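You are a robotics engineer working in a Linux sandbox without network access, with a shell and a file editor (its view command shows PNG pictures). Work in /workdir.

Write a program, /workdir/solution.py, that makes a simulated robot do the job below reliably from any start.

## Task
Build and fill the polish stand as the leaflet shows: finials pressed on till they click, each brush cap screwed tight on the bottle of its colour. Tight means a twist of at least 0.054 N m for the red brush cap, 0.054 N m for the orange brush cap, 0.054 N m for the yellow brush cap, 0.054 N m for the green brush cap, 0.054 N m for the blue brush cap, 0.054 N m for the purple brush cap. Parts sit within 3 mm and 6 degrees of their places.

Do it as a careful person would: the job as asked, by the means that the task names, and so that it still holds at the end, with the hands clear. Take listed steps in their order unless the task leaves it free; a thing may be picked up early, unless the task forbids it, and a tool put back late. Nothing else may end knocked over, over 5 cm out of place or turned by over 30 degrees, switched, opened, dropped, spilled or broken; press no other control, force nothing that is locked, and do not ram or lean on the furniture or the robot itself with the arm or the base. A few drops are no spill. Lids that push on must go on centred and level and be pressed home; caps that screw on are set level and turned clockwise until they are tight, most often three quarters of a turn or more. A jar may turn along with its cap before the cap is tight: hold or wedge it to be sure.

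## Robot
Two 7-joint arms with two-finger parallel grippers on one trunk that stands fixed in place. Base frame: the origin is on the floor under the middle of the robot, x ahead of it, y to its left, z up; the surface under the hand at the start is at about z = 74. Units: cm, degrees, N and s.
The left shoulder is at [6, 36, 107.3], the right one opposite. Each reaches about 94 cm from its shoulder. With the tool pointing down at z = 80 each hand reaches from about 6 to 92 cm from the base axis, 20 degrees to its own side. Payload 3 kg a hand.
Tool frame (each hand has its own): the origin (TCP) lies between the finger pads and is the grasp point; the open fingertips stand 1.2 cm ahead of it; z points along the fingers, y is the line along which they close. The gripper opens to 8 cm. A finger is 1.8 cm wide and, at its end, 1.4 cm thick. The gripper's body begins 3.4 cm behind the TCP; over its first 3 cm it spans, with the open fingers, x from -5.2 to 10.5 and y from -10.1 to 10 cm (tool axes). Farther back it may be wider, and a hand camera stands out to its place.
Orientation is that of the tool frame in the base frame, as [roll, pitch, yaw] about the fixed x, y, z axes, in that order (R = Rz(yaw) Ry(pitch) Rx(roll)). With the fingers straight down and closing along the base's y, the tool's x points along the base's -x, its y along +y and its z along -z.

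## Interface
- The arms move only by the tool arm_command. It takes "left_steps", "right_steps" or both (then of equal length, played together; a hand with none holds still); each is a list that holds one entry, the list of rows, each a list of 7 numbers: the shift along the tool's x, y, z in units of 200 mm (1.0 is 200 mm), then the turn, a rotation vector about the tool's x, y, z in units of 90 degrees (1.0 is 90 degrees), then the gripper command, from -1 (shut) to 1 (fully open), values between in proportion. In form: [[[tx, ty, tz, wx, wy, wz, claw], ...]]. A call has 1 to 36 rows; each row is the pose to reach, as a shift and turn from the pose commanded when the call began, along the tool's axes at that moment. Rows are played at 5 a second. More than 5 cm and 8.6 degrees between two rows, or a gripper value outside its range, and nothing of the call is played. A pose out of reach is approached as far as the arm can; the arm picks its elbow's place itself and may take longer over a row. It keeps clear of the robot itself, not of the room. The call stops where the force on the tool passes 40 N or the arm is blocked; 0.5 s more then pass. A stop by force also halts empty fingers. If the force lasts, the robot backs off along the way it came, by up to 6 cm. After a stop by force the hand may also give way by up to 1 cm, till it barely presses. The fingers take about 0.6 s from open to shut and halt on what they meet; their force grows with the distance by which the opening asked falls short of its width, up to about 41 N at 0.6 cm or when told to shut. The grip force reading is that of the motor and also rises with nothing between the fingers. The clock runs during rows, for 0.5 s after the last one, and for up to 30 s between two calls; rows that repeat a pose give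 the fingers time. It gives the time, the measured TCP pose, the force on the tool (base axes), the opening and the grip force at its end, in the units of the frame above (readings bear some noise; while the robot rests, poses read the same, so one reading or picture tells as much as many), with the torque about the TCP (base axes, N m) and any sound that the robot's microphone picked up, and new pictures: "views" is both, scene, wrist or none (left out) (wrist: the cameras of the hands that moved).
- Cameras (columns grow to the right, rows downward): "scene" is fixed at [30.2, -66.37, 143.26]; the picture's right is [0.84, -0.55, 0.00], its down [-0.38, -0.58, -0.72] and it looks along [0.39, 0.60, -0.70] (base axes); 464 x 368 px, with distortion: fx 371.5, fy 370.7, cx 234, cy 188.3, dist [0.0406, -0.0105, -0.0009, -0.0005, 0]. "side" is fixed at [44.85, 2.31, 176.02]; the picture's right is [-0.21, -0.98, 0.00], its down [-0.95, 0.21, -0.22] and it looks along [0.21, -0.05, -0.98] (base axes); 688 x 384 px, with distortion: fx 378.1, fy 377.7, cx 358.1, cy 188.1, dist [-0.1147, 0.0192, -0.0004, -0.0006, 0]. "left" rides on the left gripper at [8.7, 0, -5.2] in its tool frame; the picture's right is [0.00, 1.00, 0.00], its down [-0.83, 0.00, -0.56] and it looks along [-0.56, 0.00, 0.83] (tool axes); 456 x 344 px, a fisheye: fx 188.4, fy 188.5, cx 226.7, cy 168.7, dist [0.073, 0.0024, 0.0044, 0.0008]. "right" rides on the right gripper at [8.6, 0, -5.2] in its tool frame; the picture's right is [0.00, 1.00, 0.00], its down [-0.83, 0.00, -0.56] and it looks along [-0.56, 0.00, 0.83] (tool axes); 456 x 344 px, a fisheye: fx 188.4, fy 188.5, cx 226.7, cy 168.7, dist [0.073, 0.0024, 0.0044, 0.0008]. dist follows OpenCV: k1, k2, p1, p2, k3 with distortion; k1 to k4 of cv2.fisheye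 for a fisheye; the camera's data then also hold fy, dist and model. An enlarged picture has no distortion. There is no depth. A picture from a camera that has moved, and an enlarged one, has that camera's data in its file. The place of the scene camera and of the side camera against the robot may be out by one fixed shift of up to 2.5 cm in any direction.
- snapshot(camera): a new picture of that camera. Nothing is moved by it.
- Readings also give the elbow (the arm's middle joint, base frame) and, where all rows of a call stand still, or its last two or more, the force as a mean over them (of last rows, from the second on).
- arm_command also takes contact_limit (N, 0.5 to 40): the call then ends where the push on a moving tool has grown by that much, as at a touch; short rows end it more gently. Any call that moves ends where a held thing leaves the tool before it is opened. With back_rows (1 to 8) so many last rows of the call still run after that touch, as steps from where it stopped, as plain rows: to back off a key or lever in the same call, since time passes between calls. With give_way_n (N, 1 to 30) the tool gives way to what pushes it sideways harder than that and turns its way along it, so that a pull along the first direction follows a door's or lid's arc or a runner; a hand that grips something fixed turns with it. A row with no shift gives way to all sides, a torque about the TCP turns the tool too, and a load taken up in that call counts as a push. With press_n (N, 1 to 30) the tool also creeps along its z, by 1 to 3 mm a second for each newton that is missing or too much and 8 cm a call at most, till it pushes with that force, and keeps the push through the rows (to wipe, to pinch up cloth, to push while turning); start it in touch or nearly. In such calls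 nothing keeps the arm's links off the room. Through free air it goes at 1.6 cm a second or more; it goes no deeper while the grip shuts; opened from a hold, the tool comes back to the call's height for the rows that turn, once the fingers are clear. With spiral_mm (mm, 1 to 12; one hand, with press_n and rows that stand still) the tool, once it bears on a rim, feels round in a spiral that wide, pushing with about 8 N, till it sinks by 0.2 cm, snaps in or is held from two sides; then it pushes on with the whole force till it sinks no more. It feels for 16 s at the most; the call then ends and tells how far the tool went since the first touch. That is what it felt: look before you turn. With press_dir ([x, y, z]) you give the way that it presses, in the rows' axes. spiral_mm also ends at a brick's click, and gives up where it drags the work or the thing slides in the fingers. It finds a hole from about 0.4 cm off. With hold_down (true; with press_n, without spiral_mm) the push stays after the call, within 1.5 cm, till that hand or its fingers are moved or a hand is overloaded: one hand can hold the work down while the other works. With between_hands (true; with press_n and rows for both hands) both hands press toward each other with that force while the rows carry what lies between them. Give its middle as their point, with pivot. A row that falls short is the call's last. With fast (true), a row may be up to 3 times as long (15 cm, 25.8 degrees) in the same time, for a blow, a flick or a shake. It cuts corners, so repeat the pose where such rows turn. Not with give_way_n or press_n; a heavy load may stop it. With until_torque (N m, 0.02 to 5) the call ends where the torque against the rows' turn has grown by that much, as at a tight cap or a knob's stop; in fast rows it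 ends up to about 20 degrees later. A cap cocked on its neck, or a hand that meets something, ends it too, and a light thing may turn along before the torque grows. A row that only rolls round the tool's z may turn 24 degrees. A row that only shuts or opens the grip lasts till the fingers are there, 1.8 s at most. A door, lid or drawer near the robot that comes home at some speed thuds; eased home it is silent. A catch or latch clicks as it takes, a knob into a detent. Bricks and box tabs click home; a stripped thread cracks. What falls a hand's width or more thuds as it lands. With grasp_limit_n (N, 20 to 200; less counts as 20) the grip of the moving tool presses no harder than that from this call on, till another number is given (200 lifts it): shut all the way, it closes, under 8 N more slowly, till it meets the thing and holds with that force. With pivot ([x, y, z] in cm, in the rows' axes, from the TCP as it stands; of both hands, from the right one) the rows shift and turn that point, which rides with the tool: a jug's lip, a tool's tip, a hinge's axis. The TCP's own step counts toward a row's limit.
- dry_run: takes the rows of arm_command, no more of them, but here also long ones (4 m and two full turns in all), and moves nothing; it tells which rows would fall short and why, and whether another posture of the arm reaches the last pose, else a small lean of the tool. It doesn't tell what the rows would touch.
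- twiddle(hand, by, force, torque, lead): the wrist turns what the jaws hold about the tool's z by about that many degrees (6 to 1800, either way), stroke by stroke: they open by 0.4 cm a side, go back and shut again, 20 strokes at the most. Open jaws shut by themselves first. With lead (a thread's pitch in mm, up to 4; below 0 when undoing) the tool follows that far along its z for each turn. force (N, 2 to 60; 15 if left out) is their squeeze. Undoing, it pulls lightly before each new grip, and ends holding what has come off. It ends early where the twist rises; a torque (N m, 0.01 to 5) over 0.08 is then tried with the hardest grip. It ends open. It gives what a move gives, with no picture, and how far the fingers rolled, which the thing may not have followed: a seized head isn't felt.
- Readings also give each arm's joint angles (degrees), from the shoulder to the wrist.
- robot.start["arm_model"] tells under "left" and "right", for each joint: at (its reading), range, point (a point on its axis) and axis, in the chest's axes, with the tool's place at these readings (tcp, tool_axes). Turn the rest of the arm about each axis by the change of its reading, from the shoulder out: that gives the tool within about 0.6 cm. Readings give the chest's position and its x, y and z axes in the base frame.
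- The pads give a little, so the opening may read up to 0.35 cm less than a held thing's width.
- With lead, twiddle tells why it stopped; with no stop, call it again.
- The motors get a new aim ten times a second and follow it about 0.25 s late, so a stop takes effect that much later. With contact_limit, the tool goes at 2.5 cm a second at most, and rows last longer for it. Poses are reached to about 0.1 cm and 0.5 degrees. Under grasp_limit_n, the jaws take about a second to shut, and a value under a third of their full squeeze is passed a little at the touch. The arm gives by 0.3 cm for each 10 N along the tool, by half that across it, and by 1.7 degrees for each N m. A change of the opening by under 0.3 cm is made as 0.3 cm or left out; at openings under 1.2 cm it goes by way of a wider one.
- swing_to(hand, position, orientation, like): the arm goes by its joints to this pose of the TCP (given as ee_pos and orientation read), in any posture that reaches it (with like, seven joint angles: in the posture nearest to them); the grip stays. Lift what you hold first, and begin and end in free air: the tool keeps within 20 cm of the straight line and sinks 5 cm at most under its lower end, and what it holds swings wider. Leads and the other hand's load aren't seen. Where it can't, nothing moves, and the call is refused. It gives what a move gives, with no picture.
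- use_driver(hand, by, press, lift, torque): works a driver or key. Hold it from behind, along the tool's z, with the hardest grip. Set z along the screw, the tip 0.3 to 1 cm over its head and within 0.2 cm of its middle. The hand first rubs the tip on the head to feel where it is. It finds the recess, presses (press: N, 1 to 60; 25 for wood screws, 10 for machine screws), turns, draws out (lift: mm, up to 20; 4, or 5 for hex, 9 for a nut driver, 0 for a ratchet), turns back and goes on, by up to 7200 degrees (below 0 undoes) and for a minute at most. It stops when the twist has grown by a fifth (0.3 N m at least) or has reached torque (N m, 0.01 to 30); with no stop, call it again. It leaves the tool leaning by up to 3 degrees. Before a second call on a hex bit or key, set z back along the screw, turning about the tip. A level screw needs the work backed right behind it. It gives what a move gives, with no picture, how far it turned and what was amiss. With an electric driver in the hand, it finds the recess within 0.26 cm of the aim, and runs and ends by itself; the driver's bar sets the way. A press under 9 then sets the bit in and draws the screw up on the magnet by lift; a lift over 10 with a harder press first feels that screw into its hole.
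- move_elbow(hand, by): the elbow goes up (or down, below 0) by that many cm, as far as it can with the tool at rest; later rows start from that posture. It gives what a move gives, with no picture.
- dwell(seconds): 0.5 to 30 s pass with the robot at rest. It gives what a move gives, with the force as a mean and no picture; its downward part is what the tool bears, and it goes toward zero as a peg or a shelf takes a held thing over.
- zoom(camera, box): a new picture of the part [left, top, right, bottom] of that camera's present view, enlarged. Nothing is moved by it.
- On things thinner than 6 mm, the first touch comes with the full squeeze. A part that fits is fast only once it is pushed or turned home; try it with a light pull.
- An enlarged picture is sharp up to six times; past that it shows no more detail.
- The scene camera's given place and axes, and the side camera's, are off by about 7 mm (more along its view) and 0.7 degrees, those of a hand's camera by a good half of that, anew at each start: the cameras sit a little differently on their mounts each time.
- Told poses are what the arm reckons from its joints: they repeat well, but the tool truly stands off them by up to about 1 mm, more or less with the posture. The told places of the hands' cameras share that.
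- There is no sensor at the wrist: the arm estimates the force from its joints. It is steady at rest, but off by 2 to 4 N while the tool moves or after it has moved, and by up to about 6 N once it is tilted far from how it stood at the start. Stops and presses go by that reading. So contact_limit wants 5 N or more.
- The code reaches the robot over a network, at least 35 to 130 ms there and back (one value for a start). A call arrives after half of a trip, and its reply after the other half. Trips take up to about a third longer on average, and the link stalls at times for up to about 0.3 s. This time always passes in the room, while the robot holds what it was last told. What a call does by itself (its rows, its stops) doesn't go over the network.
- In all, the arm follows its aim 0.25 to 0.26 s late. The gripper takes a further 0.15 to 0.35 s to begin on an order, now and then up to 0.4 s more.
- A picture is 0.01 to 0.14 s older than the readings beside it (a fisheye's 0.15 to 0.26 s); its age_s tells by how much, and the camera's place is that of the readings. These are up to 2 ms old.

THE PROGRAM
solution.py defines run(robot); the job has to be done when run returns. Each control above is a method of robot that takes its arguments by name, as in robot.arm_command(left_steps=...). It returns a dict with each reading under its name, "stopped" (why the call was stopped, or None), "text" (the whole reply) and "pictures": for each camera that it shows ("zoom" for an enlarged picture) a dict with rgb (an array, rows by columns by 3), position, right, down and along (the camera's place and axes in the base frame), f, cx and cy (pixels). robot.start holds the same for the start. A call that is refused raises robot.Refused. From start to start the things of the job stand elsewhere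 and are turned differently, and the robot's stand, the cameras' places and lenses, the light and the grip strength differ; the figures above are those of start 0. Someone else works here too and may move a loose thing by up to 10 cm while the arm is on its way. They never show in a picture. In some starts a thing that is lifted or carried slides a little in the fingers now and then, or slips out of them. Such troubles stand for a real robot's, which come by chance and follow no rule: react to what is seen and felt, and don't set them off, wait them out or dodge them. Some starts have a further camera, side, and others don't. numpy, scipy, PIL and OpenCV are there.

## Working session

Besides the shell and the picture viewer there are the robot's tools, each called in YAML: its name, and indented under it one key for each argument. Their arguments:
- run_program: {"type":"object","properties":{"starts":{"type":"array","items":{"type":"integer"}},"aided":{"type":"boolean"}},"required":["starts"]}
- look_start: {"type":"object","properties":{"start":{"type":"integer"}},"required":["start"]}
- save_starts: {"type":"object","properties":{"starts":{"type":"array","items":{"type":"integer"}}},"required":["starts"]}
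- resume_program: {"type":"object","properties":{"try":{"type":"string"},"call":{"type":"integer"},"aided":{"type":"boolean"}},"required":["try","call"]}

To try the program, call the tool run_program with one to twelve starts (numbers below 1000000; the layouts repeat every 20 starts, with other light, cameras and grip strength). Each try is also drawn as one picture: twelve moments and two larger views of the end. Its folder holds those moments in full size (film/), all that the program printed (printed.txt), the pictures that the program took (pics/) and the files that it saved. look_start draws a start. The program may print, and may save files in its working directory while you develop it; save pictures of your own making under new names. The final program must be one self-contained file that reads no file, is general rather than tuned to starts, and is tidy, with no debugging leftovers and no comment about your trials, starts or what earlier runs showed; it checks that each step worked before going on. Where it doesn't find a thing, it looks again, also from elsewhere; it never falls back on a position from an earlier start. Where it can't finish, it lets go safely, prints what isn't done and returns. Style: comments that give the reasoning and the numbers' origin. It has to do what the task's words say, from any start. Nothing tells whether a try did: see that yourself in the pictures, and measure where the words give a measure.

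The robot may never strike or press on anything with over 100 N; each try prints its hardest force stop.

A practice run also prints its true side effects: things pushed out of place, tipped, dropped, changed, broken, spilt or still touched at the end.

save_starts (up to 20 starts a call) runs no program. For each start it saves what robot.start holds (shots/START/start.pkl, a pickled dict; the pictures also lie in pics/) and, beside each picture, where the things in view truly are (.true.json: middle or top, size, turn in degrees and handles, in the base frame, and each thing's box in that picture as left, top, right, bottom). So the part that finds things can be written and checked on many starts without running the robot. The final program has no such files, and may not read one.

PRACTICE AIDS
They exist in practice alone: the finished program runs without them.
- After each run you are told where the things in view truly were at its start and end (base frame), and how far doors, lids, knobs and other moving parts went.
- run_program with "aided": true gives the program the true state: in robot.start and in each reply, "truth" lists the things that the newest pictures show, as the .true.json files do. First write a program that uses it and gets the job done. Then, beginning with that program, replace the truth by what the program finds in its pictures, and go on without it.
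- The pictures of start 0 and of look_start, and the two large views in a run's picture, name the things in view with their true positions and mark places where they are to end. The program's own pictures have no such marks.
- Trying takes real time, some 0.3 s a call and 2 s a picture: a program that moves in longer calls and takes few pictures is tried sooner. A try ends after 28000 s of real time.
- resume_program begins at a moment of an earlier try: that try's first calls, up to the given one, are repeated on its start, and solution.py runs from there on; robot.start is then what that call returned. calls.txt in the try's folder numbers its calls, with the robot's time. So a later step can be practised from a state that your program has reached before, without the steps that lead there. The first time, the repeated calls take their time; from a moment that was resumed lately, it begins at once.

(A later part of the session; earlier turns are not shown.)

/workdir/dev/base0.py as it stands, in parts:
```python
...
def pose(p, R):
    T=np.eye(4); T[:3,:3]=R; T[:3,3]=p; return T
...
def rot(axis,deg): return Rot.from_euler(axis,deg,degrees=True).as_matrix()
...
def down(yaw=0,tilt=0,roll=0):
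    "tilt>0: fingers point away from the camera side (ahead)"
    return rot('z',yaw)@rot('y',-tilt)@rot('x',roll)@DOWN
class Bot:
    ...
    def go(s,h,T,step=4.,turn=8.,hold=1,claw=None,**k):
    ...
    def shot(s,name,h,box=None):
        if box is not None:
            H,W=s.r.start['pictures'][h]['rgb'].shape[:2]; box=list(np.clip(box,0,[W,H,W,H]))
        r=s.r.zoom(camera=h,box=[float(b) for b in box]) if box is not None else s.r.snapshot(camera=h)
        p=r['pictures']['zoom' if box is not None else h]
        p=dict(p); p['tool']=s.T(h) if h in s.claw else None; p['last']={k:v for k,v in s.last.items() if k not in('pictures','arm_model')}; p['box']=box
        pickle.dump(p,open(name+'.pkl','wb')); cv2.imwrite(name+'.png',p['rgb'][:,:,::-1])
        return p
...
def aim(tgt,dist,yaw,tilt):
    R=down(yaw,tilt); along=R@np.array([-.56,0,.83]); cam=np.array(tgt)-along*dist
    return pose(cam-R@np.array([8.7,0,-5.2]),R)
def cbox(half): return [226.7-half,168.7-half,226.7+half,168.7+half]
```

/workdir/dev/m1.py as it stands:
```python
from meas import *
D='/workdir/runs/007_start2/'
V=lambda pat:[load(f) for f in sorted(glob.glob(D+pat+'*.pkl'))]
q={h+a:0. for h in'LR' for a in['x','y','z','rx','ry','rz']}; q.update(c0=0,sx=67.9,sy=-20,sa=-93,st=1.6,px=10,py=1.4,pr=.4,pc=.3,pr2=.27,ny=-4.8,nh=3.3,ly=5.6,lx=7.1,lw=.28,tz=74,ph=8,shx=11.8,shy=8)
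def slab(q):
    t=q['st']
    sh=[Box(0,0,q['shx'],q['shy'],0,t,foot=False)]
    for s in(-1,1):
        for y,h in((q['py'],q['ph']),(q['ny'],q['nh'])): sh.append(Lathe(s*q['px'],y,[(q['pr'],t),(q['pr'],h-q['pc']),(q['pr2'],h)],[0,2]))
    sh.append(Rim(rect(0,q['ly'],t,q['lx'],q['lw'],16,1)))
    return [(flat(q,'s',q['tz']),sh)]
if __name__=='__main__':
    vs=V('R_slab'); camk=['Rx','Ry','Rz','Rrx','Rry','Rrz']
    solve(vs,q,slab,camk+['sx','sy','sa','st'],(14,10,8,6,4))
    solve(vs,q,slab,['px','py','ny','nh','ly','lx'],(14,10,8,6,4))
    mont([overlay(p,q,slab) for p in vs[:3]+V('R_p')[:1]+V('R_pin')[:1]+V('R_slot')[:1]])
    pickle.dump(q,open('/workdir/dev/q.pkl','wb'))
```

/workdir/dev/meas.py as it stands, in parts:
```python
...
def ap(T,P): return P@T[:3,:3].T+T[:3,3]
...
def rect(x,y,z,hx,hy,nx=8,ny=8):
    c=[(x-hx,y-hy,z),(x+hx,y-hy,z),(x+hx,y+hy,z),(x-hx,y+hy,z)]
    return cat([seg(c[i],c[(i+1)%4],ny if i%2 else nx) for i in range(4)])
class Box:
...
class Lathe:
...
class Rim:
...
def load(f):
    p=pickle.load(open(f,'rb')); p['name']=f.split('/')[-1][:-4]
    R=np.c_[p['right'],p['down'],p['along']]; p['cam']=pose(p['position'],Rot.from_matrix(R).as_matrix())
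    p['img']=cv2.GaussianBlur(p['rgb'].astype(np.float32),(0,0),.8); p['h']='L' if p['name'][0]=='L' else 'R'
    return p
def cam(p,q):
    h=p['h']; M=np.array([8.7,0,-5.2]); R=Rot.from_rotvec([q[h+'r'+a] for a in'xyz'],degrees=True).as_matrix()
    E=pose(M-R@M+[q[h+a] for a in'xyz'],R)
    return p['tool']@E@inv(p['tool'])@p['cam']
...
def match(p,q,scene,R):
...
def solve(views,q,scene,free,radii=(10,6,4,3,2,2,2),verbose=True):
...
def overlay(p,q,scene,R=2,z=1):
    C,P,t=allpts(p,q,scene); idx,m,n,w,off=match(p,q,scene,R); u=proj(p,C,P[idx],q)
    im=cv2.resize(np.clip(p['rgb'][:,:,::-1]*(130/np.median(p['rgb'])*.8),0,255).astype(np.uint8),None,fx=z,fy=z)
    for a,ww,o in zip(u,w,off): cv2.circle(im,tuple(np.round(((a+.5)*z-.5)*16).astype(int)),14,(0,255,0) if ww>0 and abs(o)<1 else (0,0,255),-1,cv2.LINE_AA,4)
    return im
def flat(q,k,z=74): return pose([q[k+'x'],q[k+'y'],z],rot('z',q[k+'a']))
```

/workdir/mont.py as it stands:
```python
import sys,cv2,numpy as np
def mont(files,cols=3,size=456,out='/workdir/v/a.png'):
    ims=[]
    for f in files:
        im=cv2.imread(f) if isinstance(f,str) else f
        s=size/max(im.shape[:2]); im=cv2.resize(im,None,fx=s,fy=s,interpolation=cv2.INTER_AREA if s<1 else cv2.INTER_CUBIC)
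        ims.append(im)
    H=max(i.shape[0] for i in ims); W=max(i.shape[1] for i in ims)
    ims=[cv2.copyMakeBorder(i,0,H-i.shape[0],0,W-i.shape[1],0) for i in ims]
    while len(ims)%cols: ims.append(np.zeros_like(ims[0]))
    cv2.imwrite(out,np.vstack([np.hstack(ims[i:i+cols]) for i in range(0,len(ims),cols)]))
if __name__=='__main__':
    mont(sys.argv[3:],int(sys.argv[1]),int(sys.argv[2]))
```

View /workdir/v/a.png

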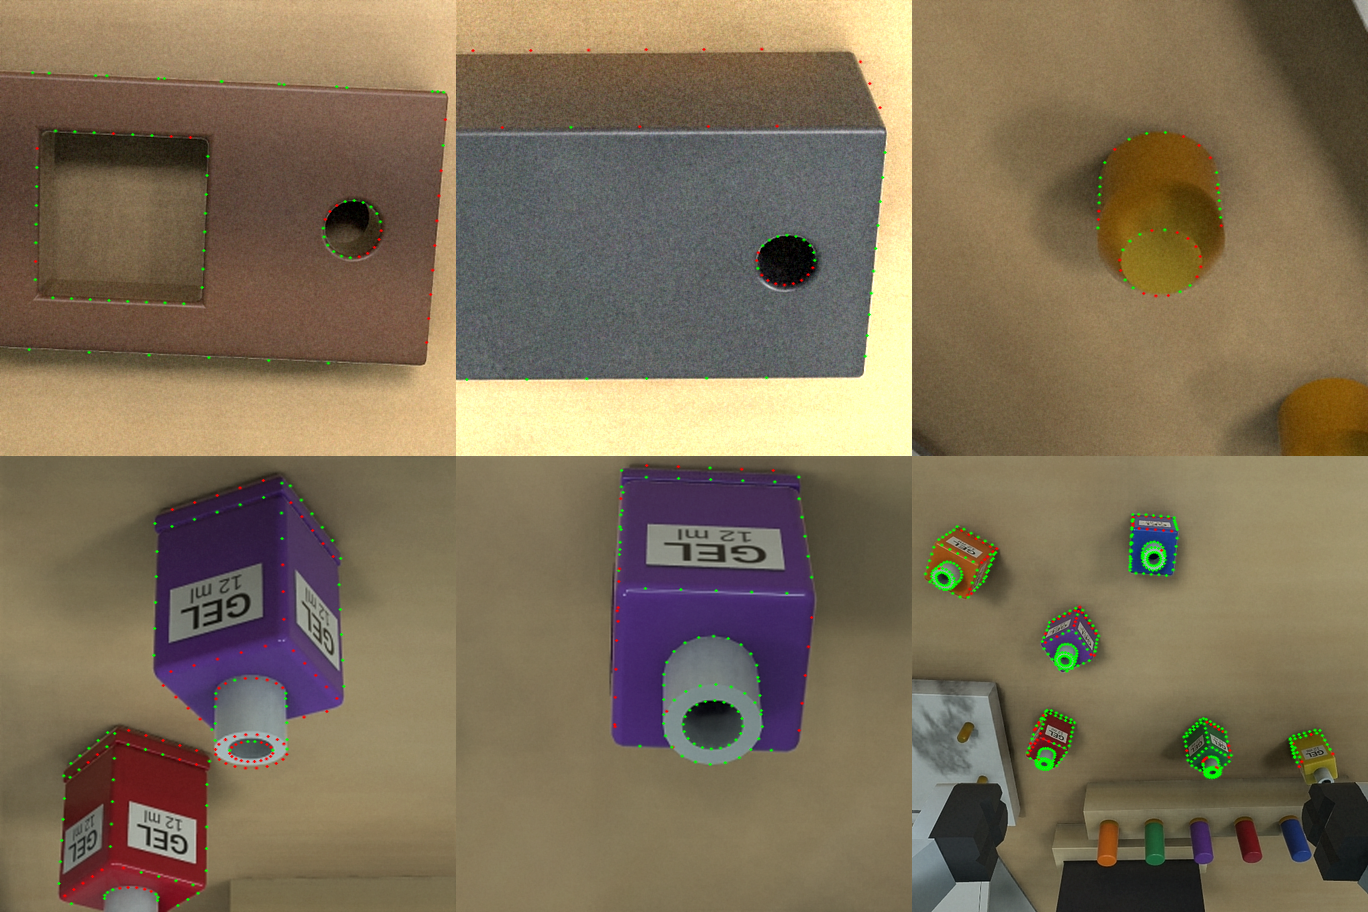

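```bash
cd /workdir/dev; cat > m4.py <<'EOF'
from m1 import *
q=pickle.load(open('/workdir/dev/q2.pkl','rb'))
q.update(kx=74.25,ky=11.3,ka=-88,kh=3.6,khx=12.6,khy=2,cr=.9,ct=7.0,cs=4.2,cb=.4,gx=81.3,gy=2.8,ga=-89,gh=3,ghx=8,ghy=2,sh=16.9,sw=7,stt=.2)
def rack(q):
    h=q['kh']; return [(flat(q,'k'),[Box(0,0,q['khx'],q['khy'],0,h)]+[Lathe((i-2.5)*q['cs'],0,[(q['cr'],h),(q['cr'],q['ct']-.1),(q['cr']-.07,q['ct'])],[0,2]) for i in range(6)])]
def sign(q):
    return [(flat(q,'g'),[Box(0,0,q['ghx'],q['ghy'],0,q['gh']),Box(0,0,q['sw'],q['stt'],q['gh'],q['sh'],(10,1,10))])]
both=lambda q:rack(q)+sign(q)
vs=V('L_rack')+V('L_sign')
solve(vs,q,both,['kx','ky','ka','kh','khx','khy','ct','gx','gy','ga','gh','ghx','ghy'],(12,10,8,6,4,3))
solve(vs+V('L_cap'),q,both,['kx','ky','ka','kh','khx','khy','ct','gx','gy','ga','gh','ghx','ghy','cr','cs','sh','sw'],(6,4,3,3,2))
ims=[overlay(p,q,both) for p in (vs[1],vs[4],V('L_cap')[1])]
# leaflet corners by hand from one view + edge fit
p=V('R_leaf')[0]; C=cam(p,q)
def ray(p,u): d=cam(p,q)[:3,:3]@np.array([(u[0]-p['cx'])/p['f'],(u[1]-p['cy'])/p['f'],1]); return cam(p,q)[:3,3],d
pts=[]
for u in((57,158),(344,110)):
    o,d=ray(p,u); pts.append(o+d*(74.3-o[2])/d[2])
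m=(pts[0]+pts[1])/2; e=pts[0]-pts[1]; print(pts,np.linalg.norm(e))
q.update(ex=m[0],ey=m[1],ea=np.degrees(np.arctan2(e[1],e[0])),ew=np.linalg.norm(e)/2,el=32,et=45)
def leaf(q): return [(flat(q,'e',74.3)@pose([0,0,0],rot('x',q['et'])),[Rim(rect(0,q['el']/2,0,q['ew'],q['el']/2,20,20))])]
best=None
for et in range(30,75,3):
  for el in range(24,42,1):
    q.update(et=et,el=el); s=0
    for p in V('R_leaf') if best is None else LV:
        idx,m_,n,w,off=match(p,q,leaf,3); s+=(w*(abs(off)<2)).sum()
    LV=V('R_leaf') if best is None else LV
    if best is None or s>best[0]: best=(s,et,el)
q.update(et=best[1],el=best[2]); solve(LV,q,leaf,['ex','ey','ea','ew','el','et'],(6,4,3,2))
ims+=[overlay(p,q,leaf) for p in LV]
mont(ims)
pickle.dump(q,open('/workdir/dev/q3.pkl','wb'))
# hand outline: rectify the scene zooms onto the tool's planes
out=[]
for n,ax,off in(('hy',0,0),('hx2',1,0)):
    p=pickle.load(open(f'/workdir/runs/005_start2/{n}.pkl','rb')); L=p['last']; T=pose(L['right_ee_pos'],Rot.from_euler('xyz',L['right_orientation'],degrees=True).as_matrix())
    a,z=np.meshgrid(np.arange(-14,14,.04),np.arange(-24,4,.04)); X=np.zeros(a.shape+(3,)); X[...,ax]=a; X[...,2]=z
    c=(ap(T,X.reshape(-1,3))-p['position'])@np.array([p['right'],p['down'],p['along']]).T; u=(c[:,:2]/c[:,2:]*p['f']+[p['cx'],p['cy']]).reshape(a.shape+(2,)).astype(np.float32)
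    im=cv2.remap(p['rgb'][:,:,::-1].copy(),u[...,0],u[...,1],cv2.INTER_CUBIC)
    for k in range(0,28,2):
        cv2.line(im,(k*25,0),(k*25,700),(0,255,255) if k==14 else (0,150,0),1); cv2.line(im,(0,k*25),(700,k*25),(0,255,255) if k==24 else (0,150,0),1)
    out.append(im)
cv2.imwrite('/workdir/v/b.png',np.hstack(out))
EOF
time python3 m4.py
```

```text
med 0.48 kx=74.229(0.002) ky=11.303(0.002) ka=-87.778(0.012) kh=3.340(0.005) khx=12.752(0.004) khy=2.226(0.003) ct=6.882(0.004) gx=81.329(0.003) gy=2.790(0.003) ga=-88.627(0.026) gh=2.853(0.006) ghx=8.022(0.004) ghy=2.485(0.004)
med 0.462 kx=74.228(0.002) ky=11.296(0.001) ka=-87.803(0.010) kh=3.345(0.004) khx=12.717(0.003) khy=2.227(0.003) ct=6.903(0.003) gx=81.335(0.004) gy=2.780(0.004) ga=-88.559(0.029) gh=2.840(0.007) ghx=8.032(0.004) ghy=2.485(0.005) cr=0.879(0.001) cs=4.211(0.001) sh=16.848(0.006) sw=7.023(0.004)
[array([ 91.12937107, -54.26336021,  74.3       ]), array([ 83.46707747, -12.62778516,  74.3       ])] 42.334759393186
med 0.17 ex=87.209(0.011) ey=-33.532(0.010) ea=-79.128(0.035) ew=21.068(0.008) el=27.230(0.010) et=60.490(0.066)
real	0m4.764s
user	0m4.988s
sys	0m0.136s
```

View /workdir/v/a.png

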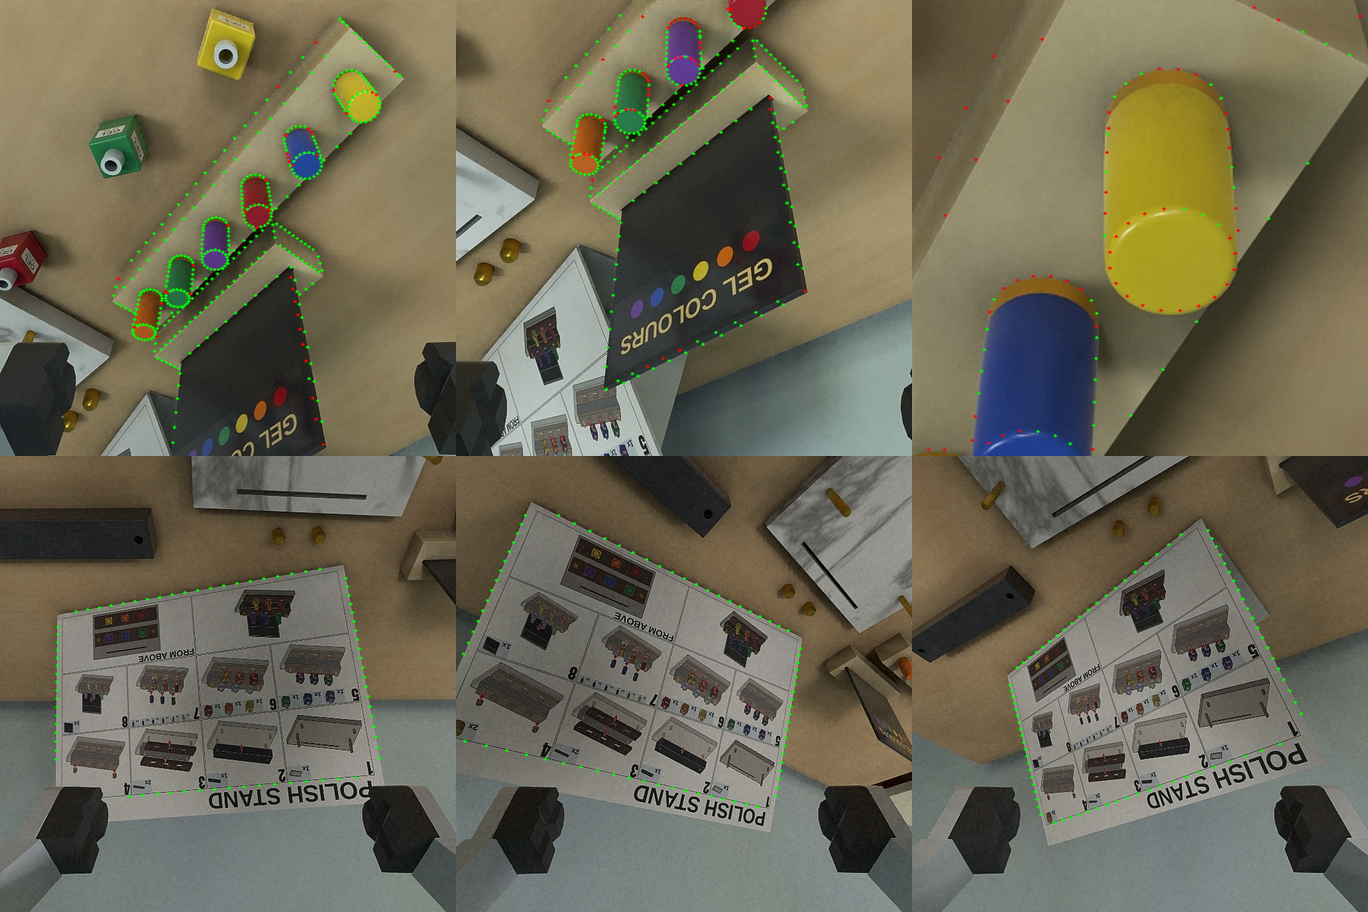

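View /workdir/v/b.png

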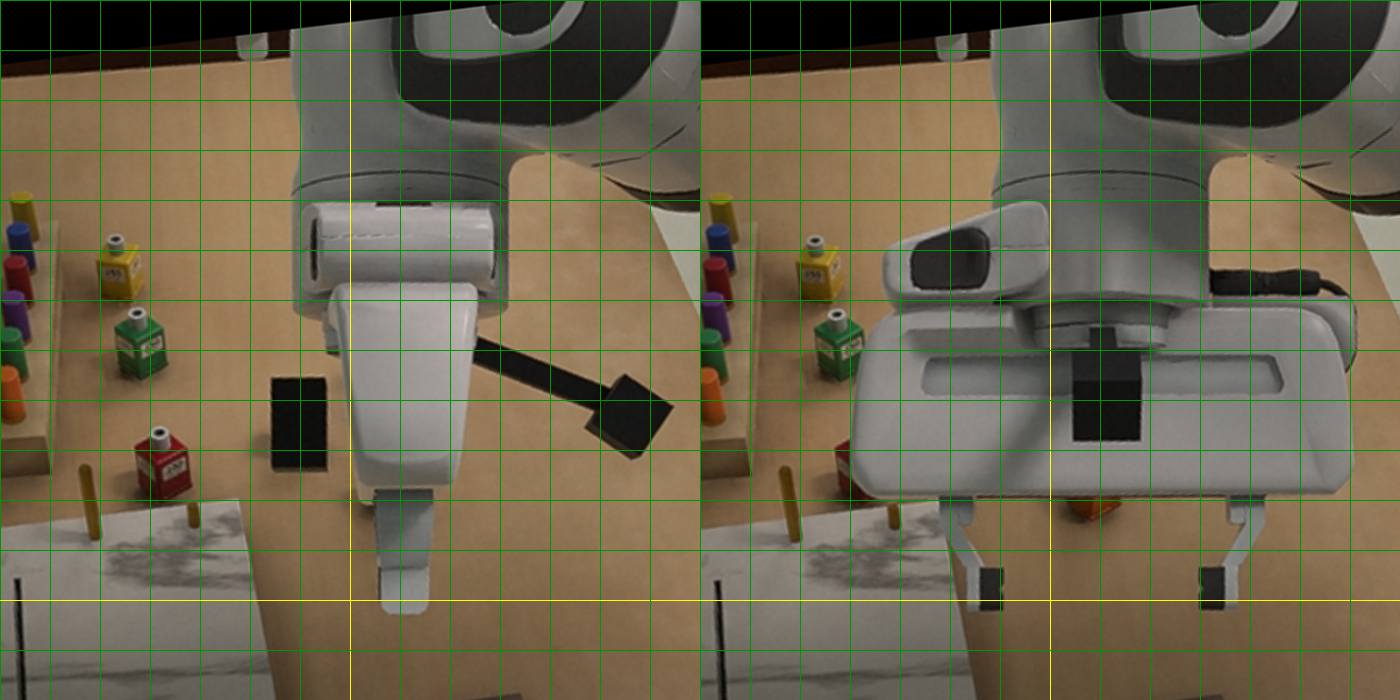

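```bash
cd /workdir
cat > dev/e5.py <<'EOF'
def run(robot):
    b=Bot(robot)
    def zoomdir(h,ang,half):
        th=math.radians(ang); v=168.7+188.4*th*(1+.073*th*th); return [226.7-half,v-half,226.7+half,v+half]
    def camat(p,yaw,tilt):
        R=down(yaw,tilt); return pose(np.array(p)-R@np.array([8.7,0,-5.2]),R)
    b.go('left',camat([50,42,112],0,-8))
    for k,y in enumerate((-50,-24)):
        b.go('right',camat([52,y,112],0,-8),hold=2); p=b.shot(f'R_s{k}','right',zoomdir('right',-5,125))
    r=robot.zoom(camera='right',box=[100,0,300,150]); print(r.keys(),{k:v for k,v in r['pictures']['zoom'].items() if k!='rgb'},b.T('right'))
    tr={t['name']:t for t in robot.start['truth']}
    s=np.array(tr['marble slab']['centre']); s[2]=77
    for k,(dist,yaw,tilt,half) in enumerate([(24,0,0,100),(26,85,-5,90),(28,-85,-25,85),(36,20,15,70),(25,0,-30,95)]):
        T=aim(s,dist,yaw,tilt); b.go('right',T,hold=2); b.shot(f'R_c{k}','right',cbox(half))
    b.go('right',camat([45,-55,112],0,-8))
    for k,y in enumerate((28,2)):
        b.go('left',camat([52,y,112],0,-8),hold=2); b.shot(f'L_s{k}','left',zoomdir('left',-5,125))
    s=np.mean([t['centre'] for n,t in tr.items() if 'bottle' in n],0)
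    for k,(dist,yaw,tilt,half) in enumerate([(24,0,0,100),(27,-100,-5,90),(28,70,-25,85),(36,-20,15,70),(25,0,-30,95)]):
        T=aim(s,dist,yaw,tilt); b.go('left',T,hold=2); b.shot(f'L_c{k}','left',cbox(half))
    json.dump(robot.start['truth'],open('truth.json','w'))
EOF
cat dev/base0.py dev/e5.py > solution.py
```

```text
(no output)
```

run_program:
  starts: [20,21]
  aided: true

```text
start 20: the program ran to its end; ended at 50 s after 31 calls; force stops 0; side effects: none; picture: runs/008_start20/film.png
truly, at the start (base frame, cm): marble slab middle [62.2, -4.9, 78.0], turned -88.0 degrees; riser block middle [74.8, -27.4, 75.7], turned -90.0 degrees; well bar middle [48.9, -33.4, 74.7], turned -88.0 degrees; well bar middle [67.7, -33.1, 74.7], turned -88.0 degrees; colour sign middle [93.0, 7.7, 82.6], turned -100.0 degrees; red polish bottle middle [66.1, 15.7, 76.3], turned -91.0 degrees; orange polish bottle middle [53.3, 10.8, 76.3], turned -63.0 degrees; yellow polish bottle middle [65.7, 30.5, 76.3], turned -117.0 degrees; green polish bottle middle [65.4, 24.6, 76.3], turned -60.0 degrees; blue polish bottle middle [48.5, 16.8, 76.3], turned -67.0 degrees; purple polish bottle middle [78.4, -2.1, 76.3], turned -92.0 degrees; brass finial middle [75.1, -6.4, 74.9], turned -79.0 degrees; brass finial middle [80.2, -23.3, 74.9], turned -62.0 degrees; red brush cap middle [76.0, 22.2, 77.8], turned -87.0 degrees; orange brush cap middle [76.6, 9.6, 77.8], turned -87.0 degrees; yellow brush cap middle [75.6, 30.6, 77.8], turned -87.0 degrees
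truly, at the end (base frame, cm): marble slab middle [62.2, -4.9, 78.0], turned -88.0 degrees; riser block middle [74.8, -27.4, 75.7], turned -90.0 degrees; well bar middle [48.9, -33.4, 74.7], turned -88.0 degrees; well bar middle [67.7, -33.1, 74.7], turned -88.0 degrees; colour sign middle [93.0, 7.7, 82.6], turned -100.0 degrees; red polish bottle middle [66.1, 15.7, 76.3], turned -91.0 degrees; orange polish bottle middle [53.3, 10.8, 76.3], turned -63.0 degrees; yellow polish bottle middle [65.7, 30.5, 76.3], turned -117.0 degrees; green polish bottle middle [65.4, 24.6, 76.3], turned -60.0 degrees; blue polish bottle middle [48.5, 16.8, 76.3], turned -67.0 degrees; purple polish bottle middle [78.4, -2.1, 76.3], turned -92.0 degrees; brass finial middle [75.1, -6.4, 74.9], turned -79.0 degrees; brass finial middle [80.2, -23.3, 74.9], turned -62.0 degrees; red brush cap middle [76.0, 22.2, 77.8], turned -87.0 degrees; orange brush cap middle [76.6, 9.6, 77.8], turned -87.0 degrees; yellow brush cap middle [75.6, 30.6, 77.8], turned -87.0 degrees
dict_keys(['stopped', 'text', '1.59 times; it has an f, cx and cy of its own', 'truth', 'pictures']) {'position': array([ 52.14, -24.  , 111.85]), 'right': array([ 4.8e-03,  1.0e+00, -5.0e-04]), 'down': array([ 0.8977, -0.0041,  0.4406]), 'along': array([ 0.4406, -0.0026, -0.8977]), 'f': 300.0, 'cx': 300.2, 'cy': 442.6, 'age_s': 0.165} [[-9.90262036e-01  3.49065142e-03 -1.39172253e-01  5.98600000e+01]
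 [ 3.45668064e-03  9.99993908e-01  4.85804782e-04 -2.40100000e+01]
 [ 1.39173101e-01 -1.21240908e-16 -9.90268069e-01  1.05590000e+02]
 [ 0.00000000e+00  0.00000000e+00  0.00000000e+00  1.00000000e+00]]

start 21: the program ran to its end; ended at 49 s after 31 calls; force stops 0; side effects: none; picture: runs/008_start21/film.png
truly, at the start (base frame, cm): marble slab middle [62.9, -17.1, 78.0], turned -93.0 degrees; riser block middle [74.5, -42.4, 75.7], turned -83.0 degrees; well bar middle [47.7, -39.9, 74.7], turned -85.0 degrees; well bar middle [59.2, -44.2, 74.7], turned -77.0 degrees; colour sign middle [83.3, 3.1, 82.6], turned -108.0 degrees; red polish bottle middle [63.9, 10.6, 76.3], turned -105.0 degrees; orange polish bottle middle [51.1, -2.0, 76.3], turned -100.0 degrees; yellow polish bottle middle [54.6, 15.8, 76.3], turned -116.0 degrees; green polish bottle middle [47.6, 17.1, 76.3], turned -62.0 degrees; blue polish bottle middle [57.2, -1.1, 76.3], turned -111.0 degrees; purple polish bottle middle [62.8, 1.4, 76.3], turned -112.0 degrees; brass finial middle [79.8, -21.5, 74.9], turned -69.0 degrees; brass finial middle [82.2, -13.7, 74.9], turned -92.0 degrees; red brush cap middle [73.3, 15.3, 77.8], turned -90.0 degrees; orange brush cap middle [73.4, 2.7, 77.8], turned -90.0 degrees; yellow brush cap middle [73.2, 23.7, 77.8], turned -90.0 degrees
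truly, at the end (base frame, cm): marble slab middle [62.9, -17.1, 78.0], turned -93.0 degrees; riser block middle [74.5, -42.4, 75.7], turned -83.0 degrees; well bar middle [47.7, -39.9, 74.7], turned -85.0 degrees; well bar middle [59.2, -44.2, 74.7], turned -77.0 degrees; colour sign middle [83.3, 3.1, 82.6], turned -108.0 degrees; red polish bottle middle [63.9, 10.6, 76.3], turned -105.0 degrees; orange polish bottle middle [51.1, -2.0, 76.3], turned -100.0 degrees; yellow polish bottle middle [54.6, 15.8, 76.3], turned -116.0 degrees; green polish bottle middle [47.6, 17.1, 76.3], turned -62.0 degrees; blue polish bottle middle [57.2, -1.1, 76.3], turned -111.0 degrees; purple polish bottle middle [62.8, 1.4, 76.3], turned -112.0 degrees; brass finial middle [79.8, -21.5, 74.9], turned -69.0 degrees; brass finial middle [82.2, -13.7, 74.9], turned -92.0 degrees; red brush cap middle [73.3, 15.3, 77.8], turned -90.0 degrees; orange brush cap middle [73.4, 2.7, 77.8], turned -90.0 degrees; yellow brush cap middle [73.2, 23.7, 77.8], turned -90.0 degrees
dict_keys(['stopped', 'text', '1.59 times; it has an f, cx and cy of its own', 'truth', 'pictures']) {'position': array([ 51.99, -24.08, 111.97]), 'right': array([0.    , 1.    , 0.0029]), 'down': array([ 0.8978, -0.0013,  0.4403]), 'along': array([ 0.4403,  0.0026, -0.8978]), 'f': 300.0, 'cx': 300.2, 'cy': 442.6, 'age_s': 0.167} [[-9.90023658e-01  2.45918917e-04 -1.40901017e-01  5.99000000e+01]
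 [ 1.21240908e-16  9.99998477e-01  1.74532837e-03 -2.40400000e+01]
 [ 1.40901232e-01  1.72791637e-03 -9.90022150e-01  1.05670000e+02]
 [ 0.00000000e+00  0.00000000e+00  0.00000000e+00  1.00000000e+00]]
```

```bash
cd /workdir; ls runs; cd runs; python3 ../mont.py 4 342 *_start20/[RL]_s*.png *_start21/[RL]_s*.png
```

```text
002_start2
003_start2
004_start2
005_start2
006_start2
007_start2
008_start20
008_start21
```

View /workdir/v/a.png

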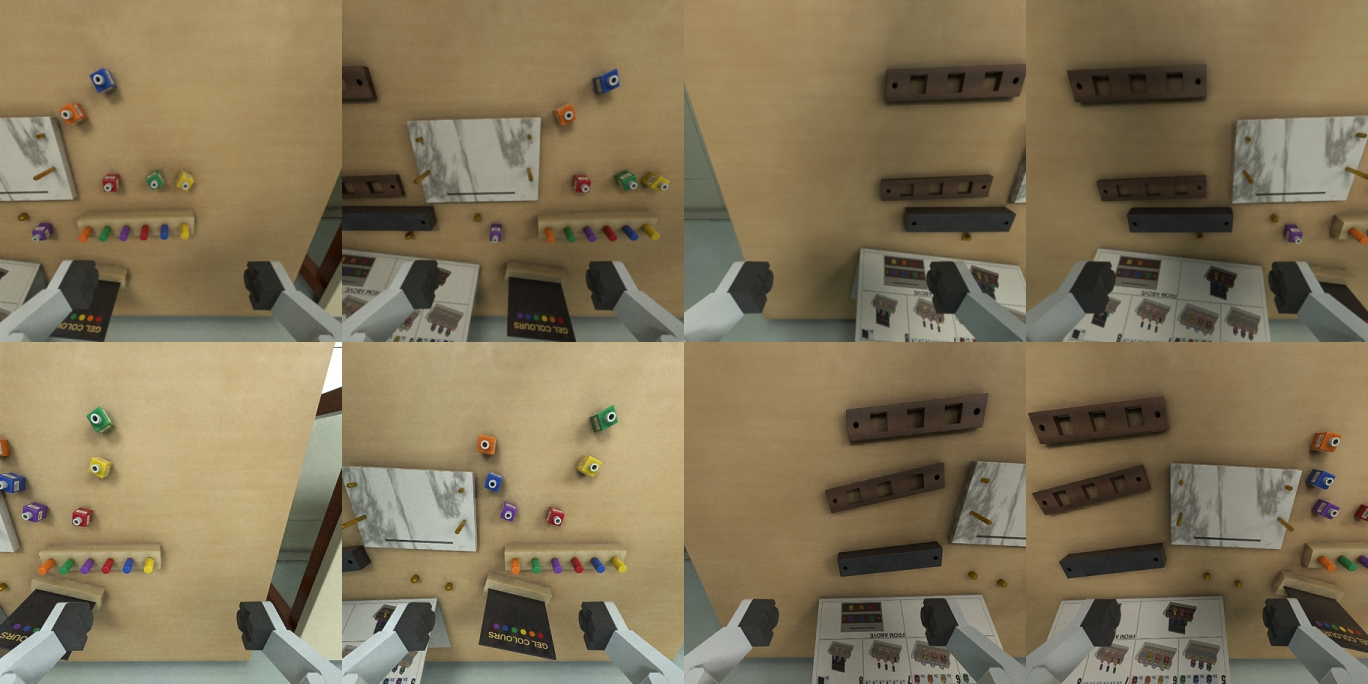

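```bash
cd /workdir; python3 - <<'EOF'
s=open('dev/e5.py').read()
s=s.replace("camat([52,y,112],0,-8)","camat([49,y,112],0,0)").replace("zoomdir('right',-5,125)","[112,14,342,250]").replace("zoomdir('left',-5,125)","[112,14,342,250]")
s='\n'.join(l for l in s.split('\n') if 'print(r.keys' not in l)
open('dev/e5.py','w').write(s)
EOF
cat dev/base0.py dev/e5.py > solution.py
```

```text
(no output)
```

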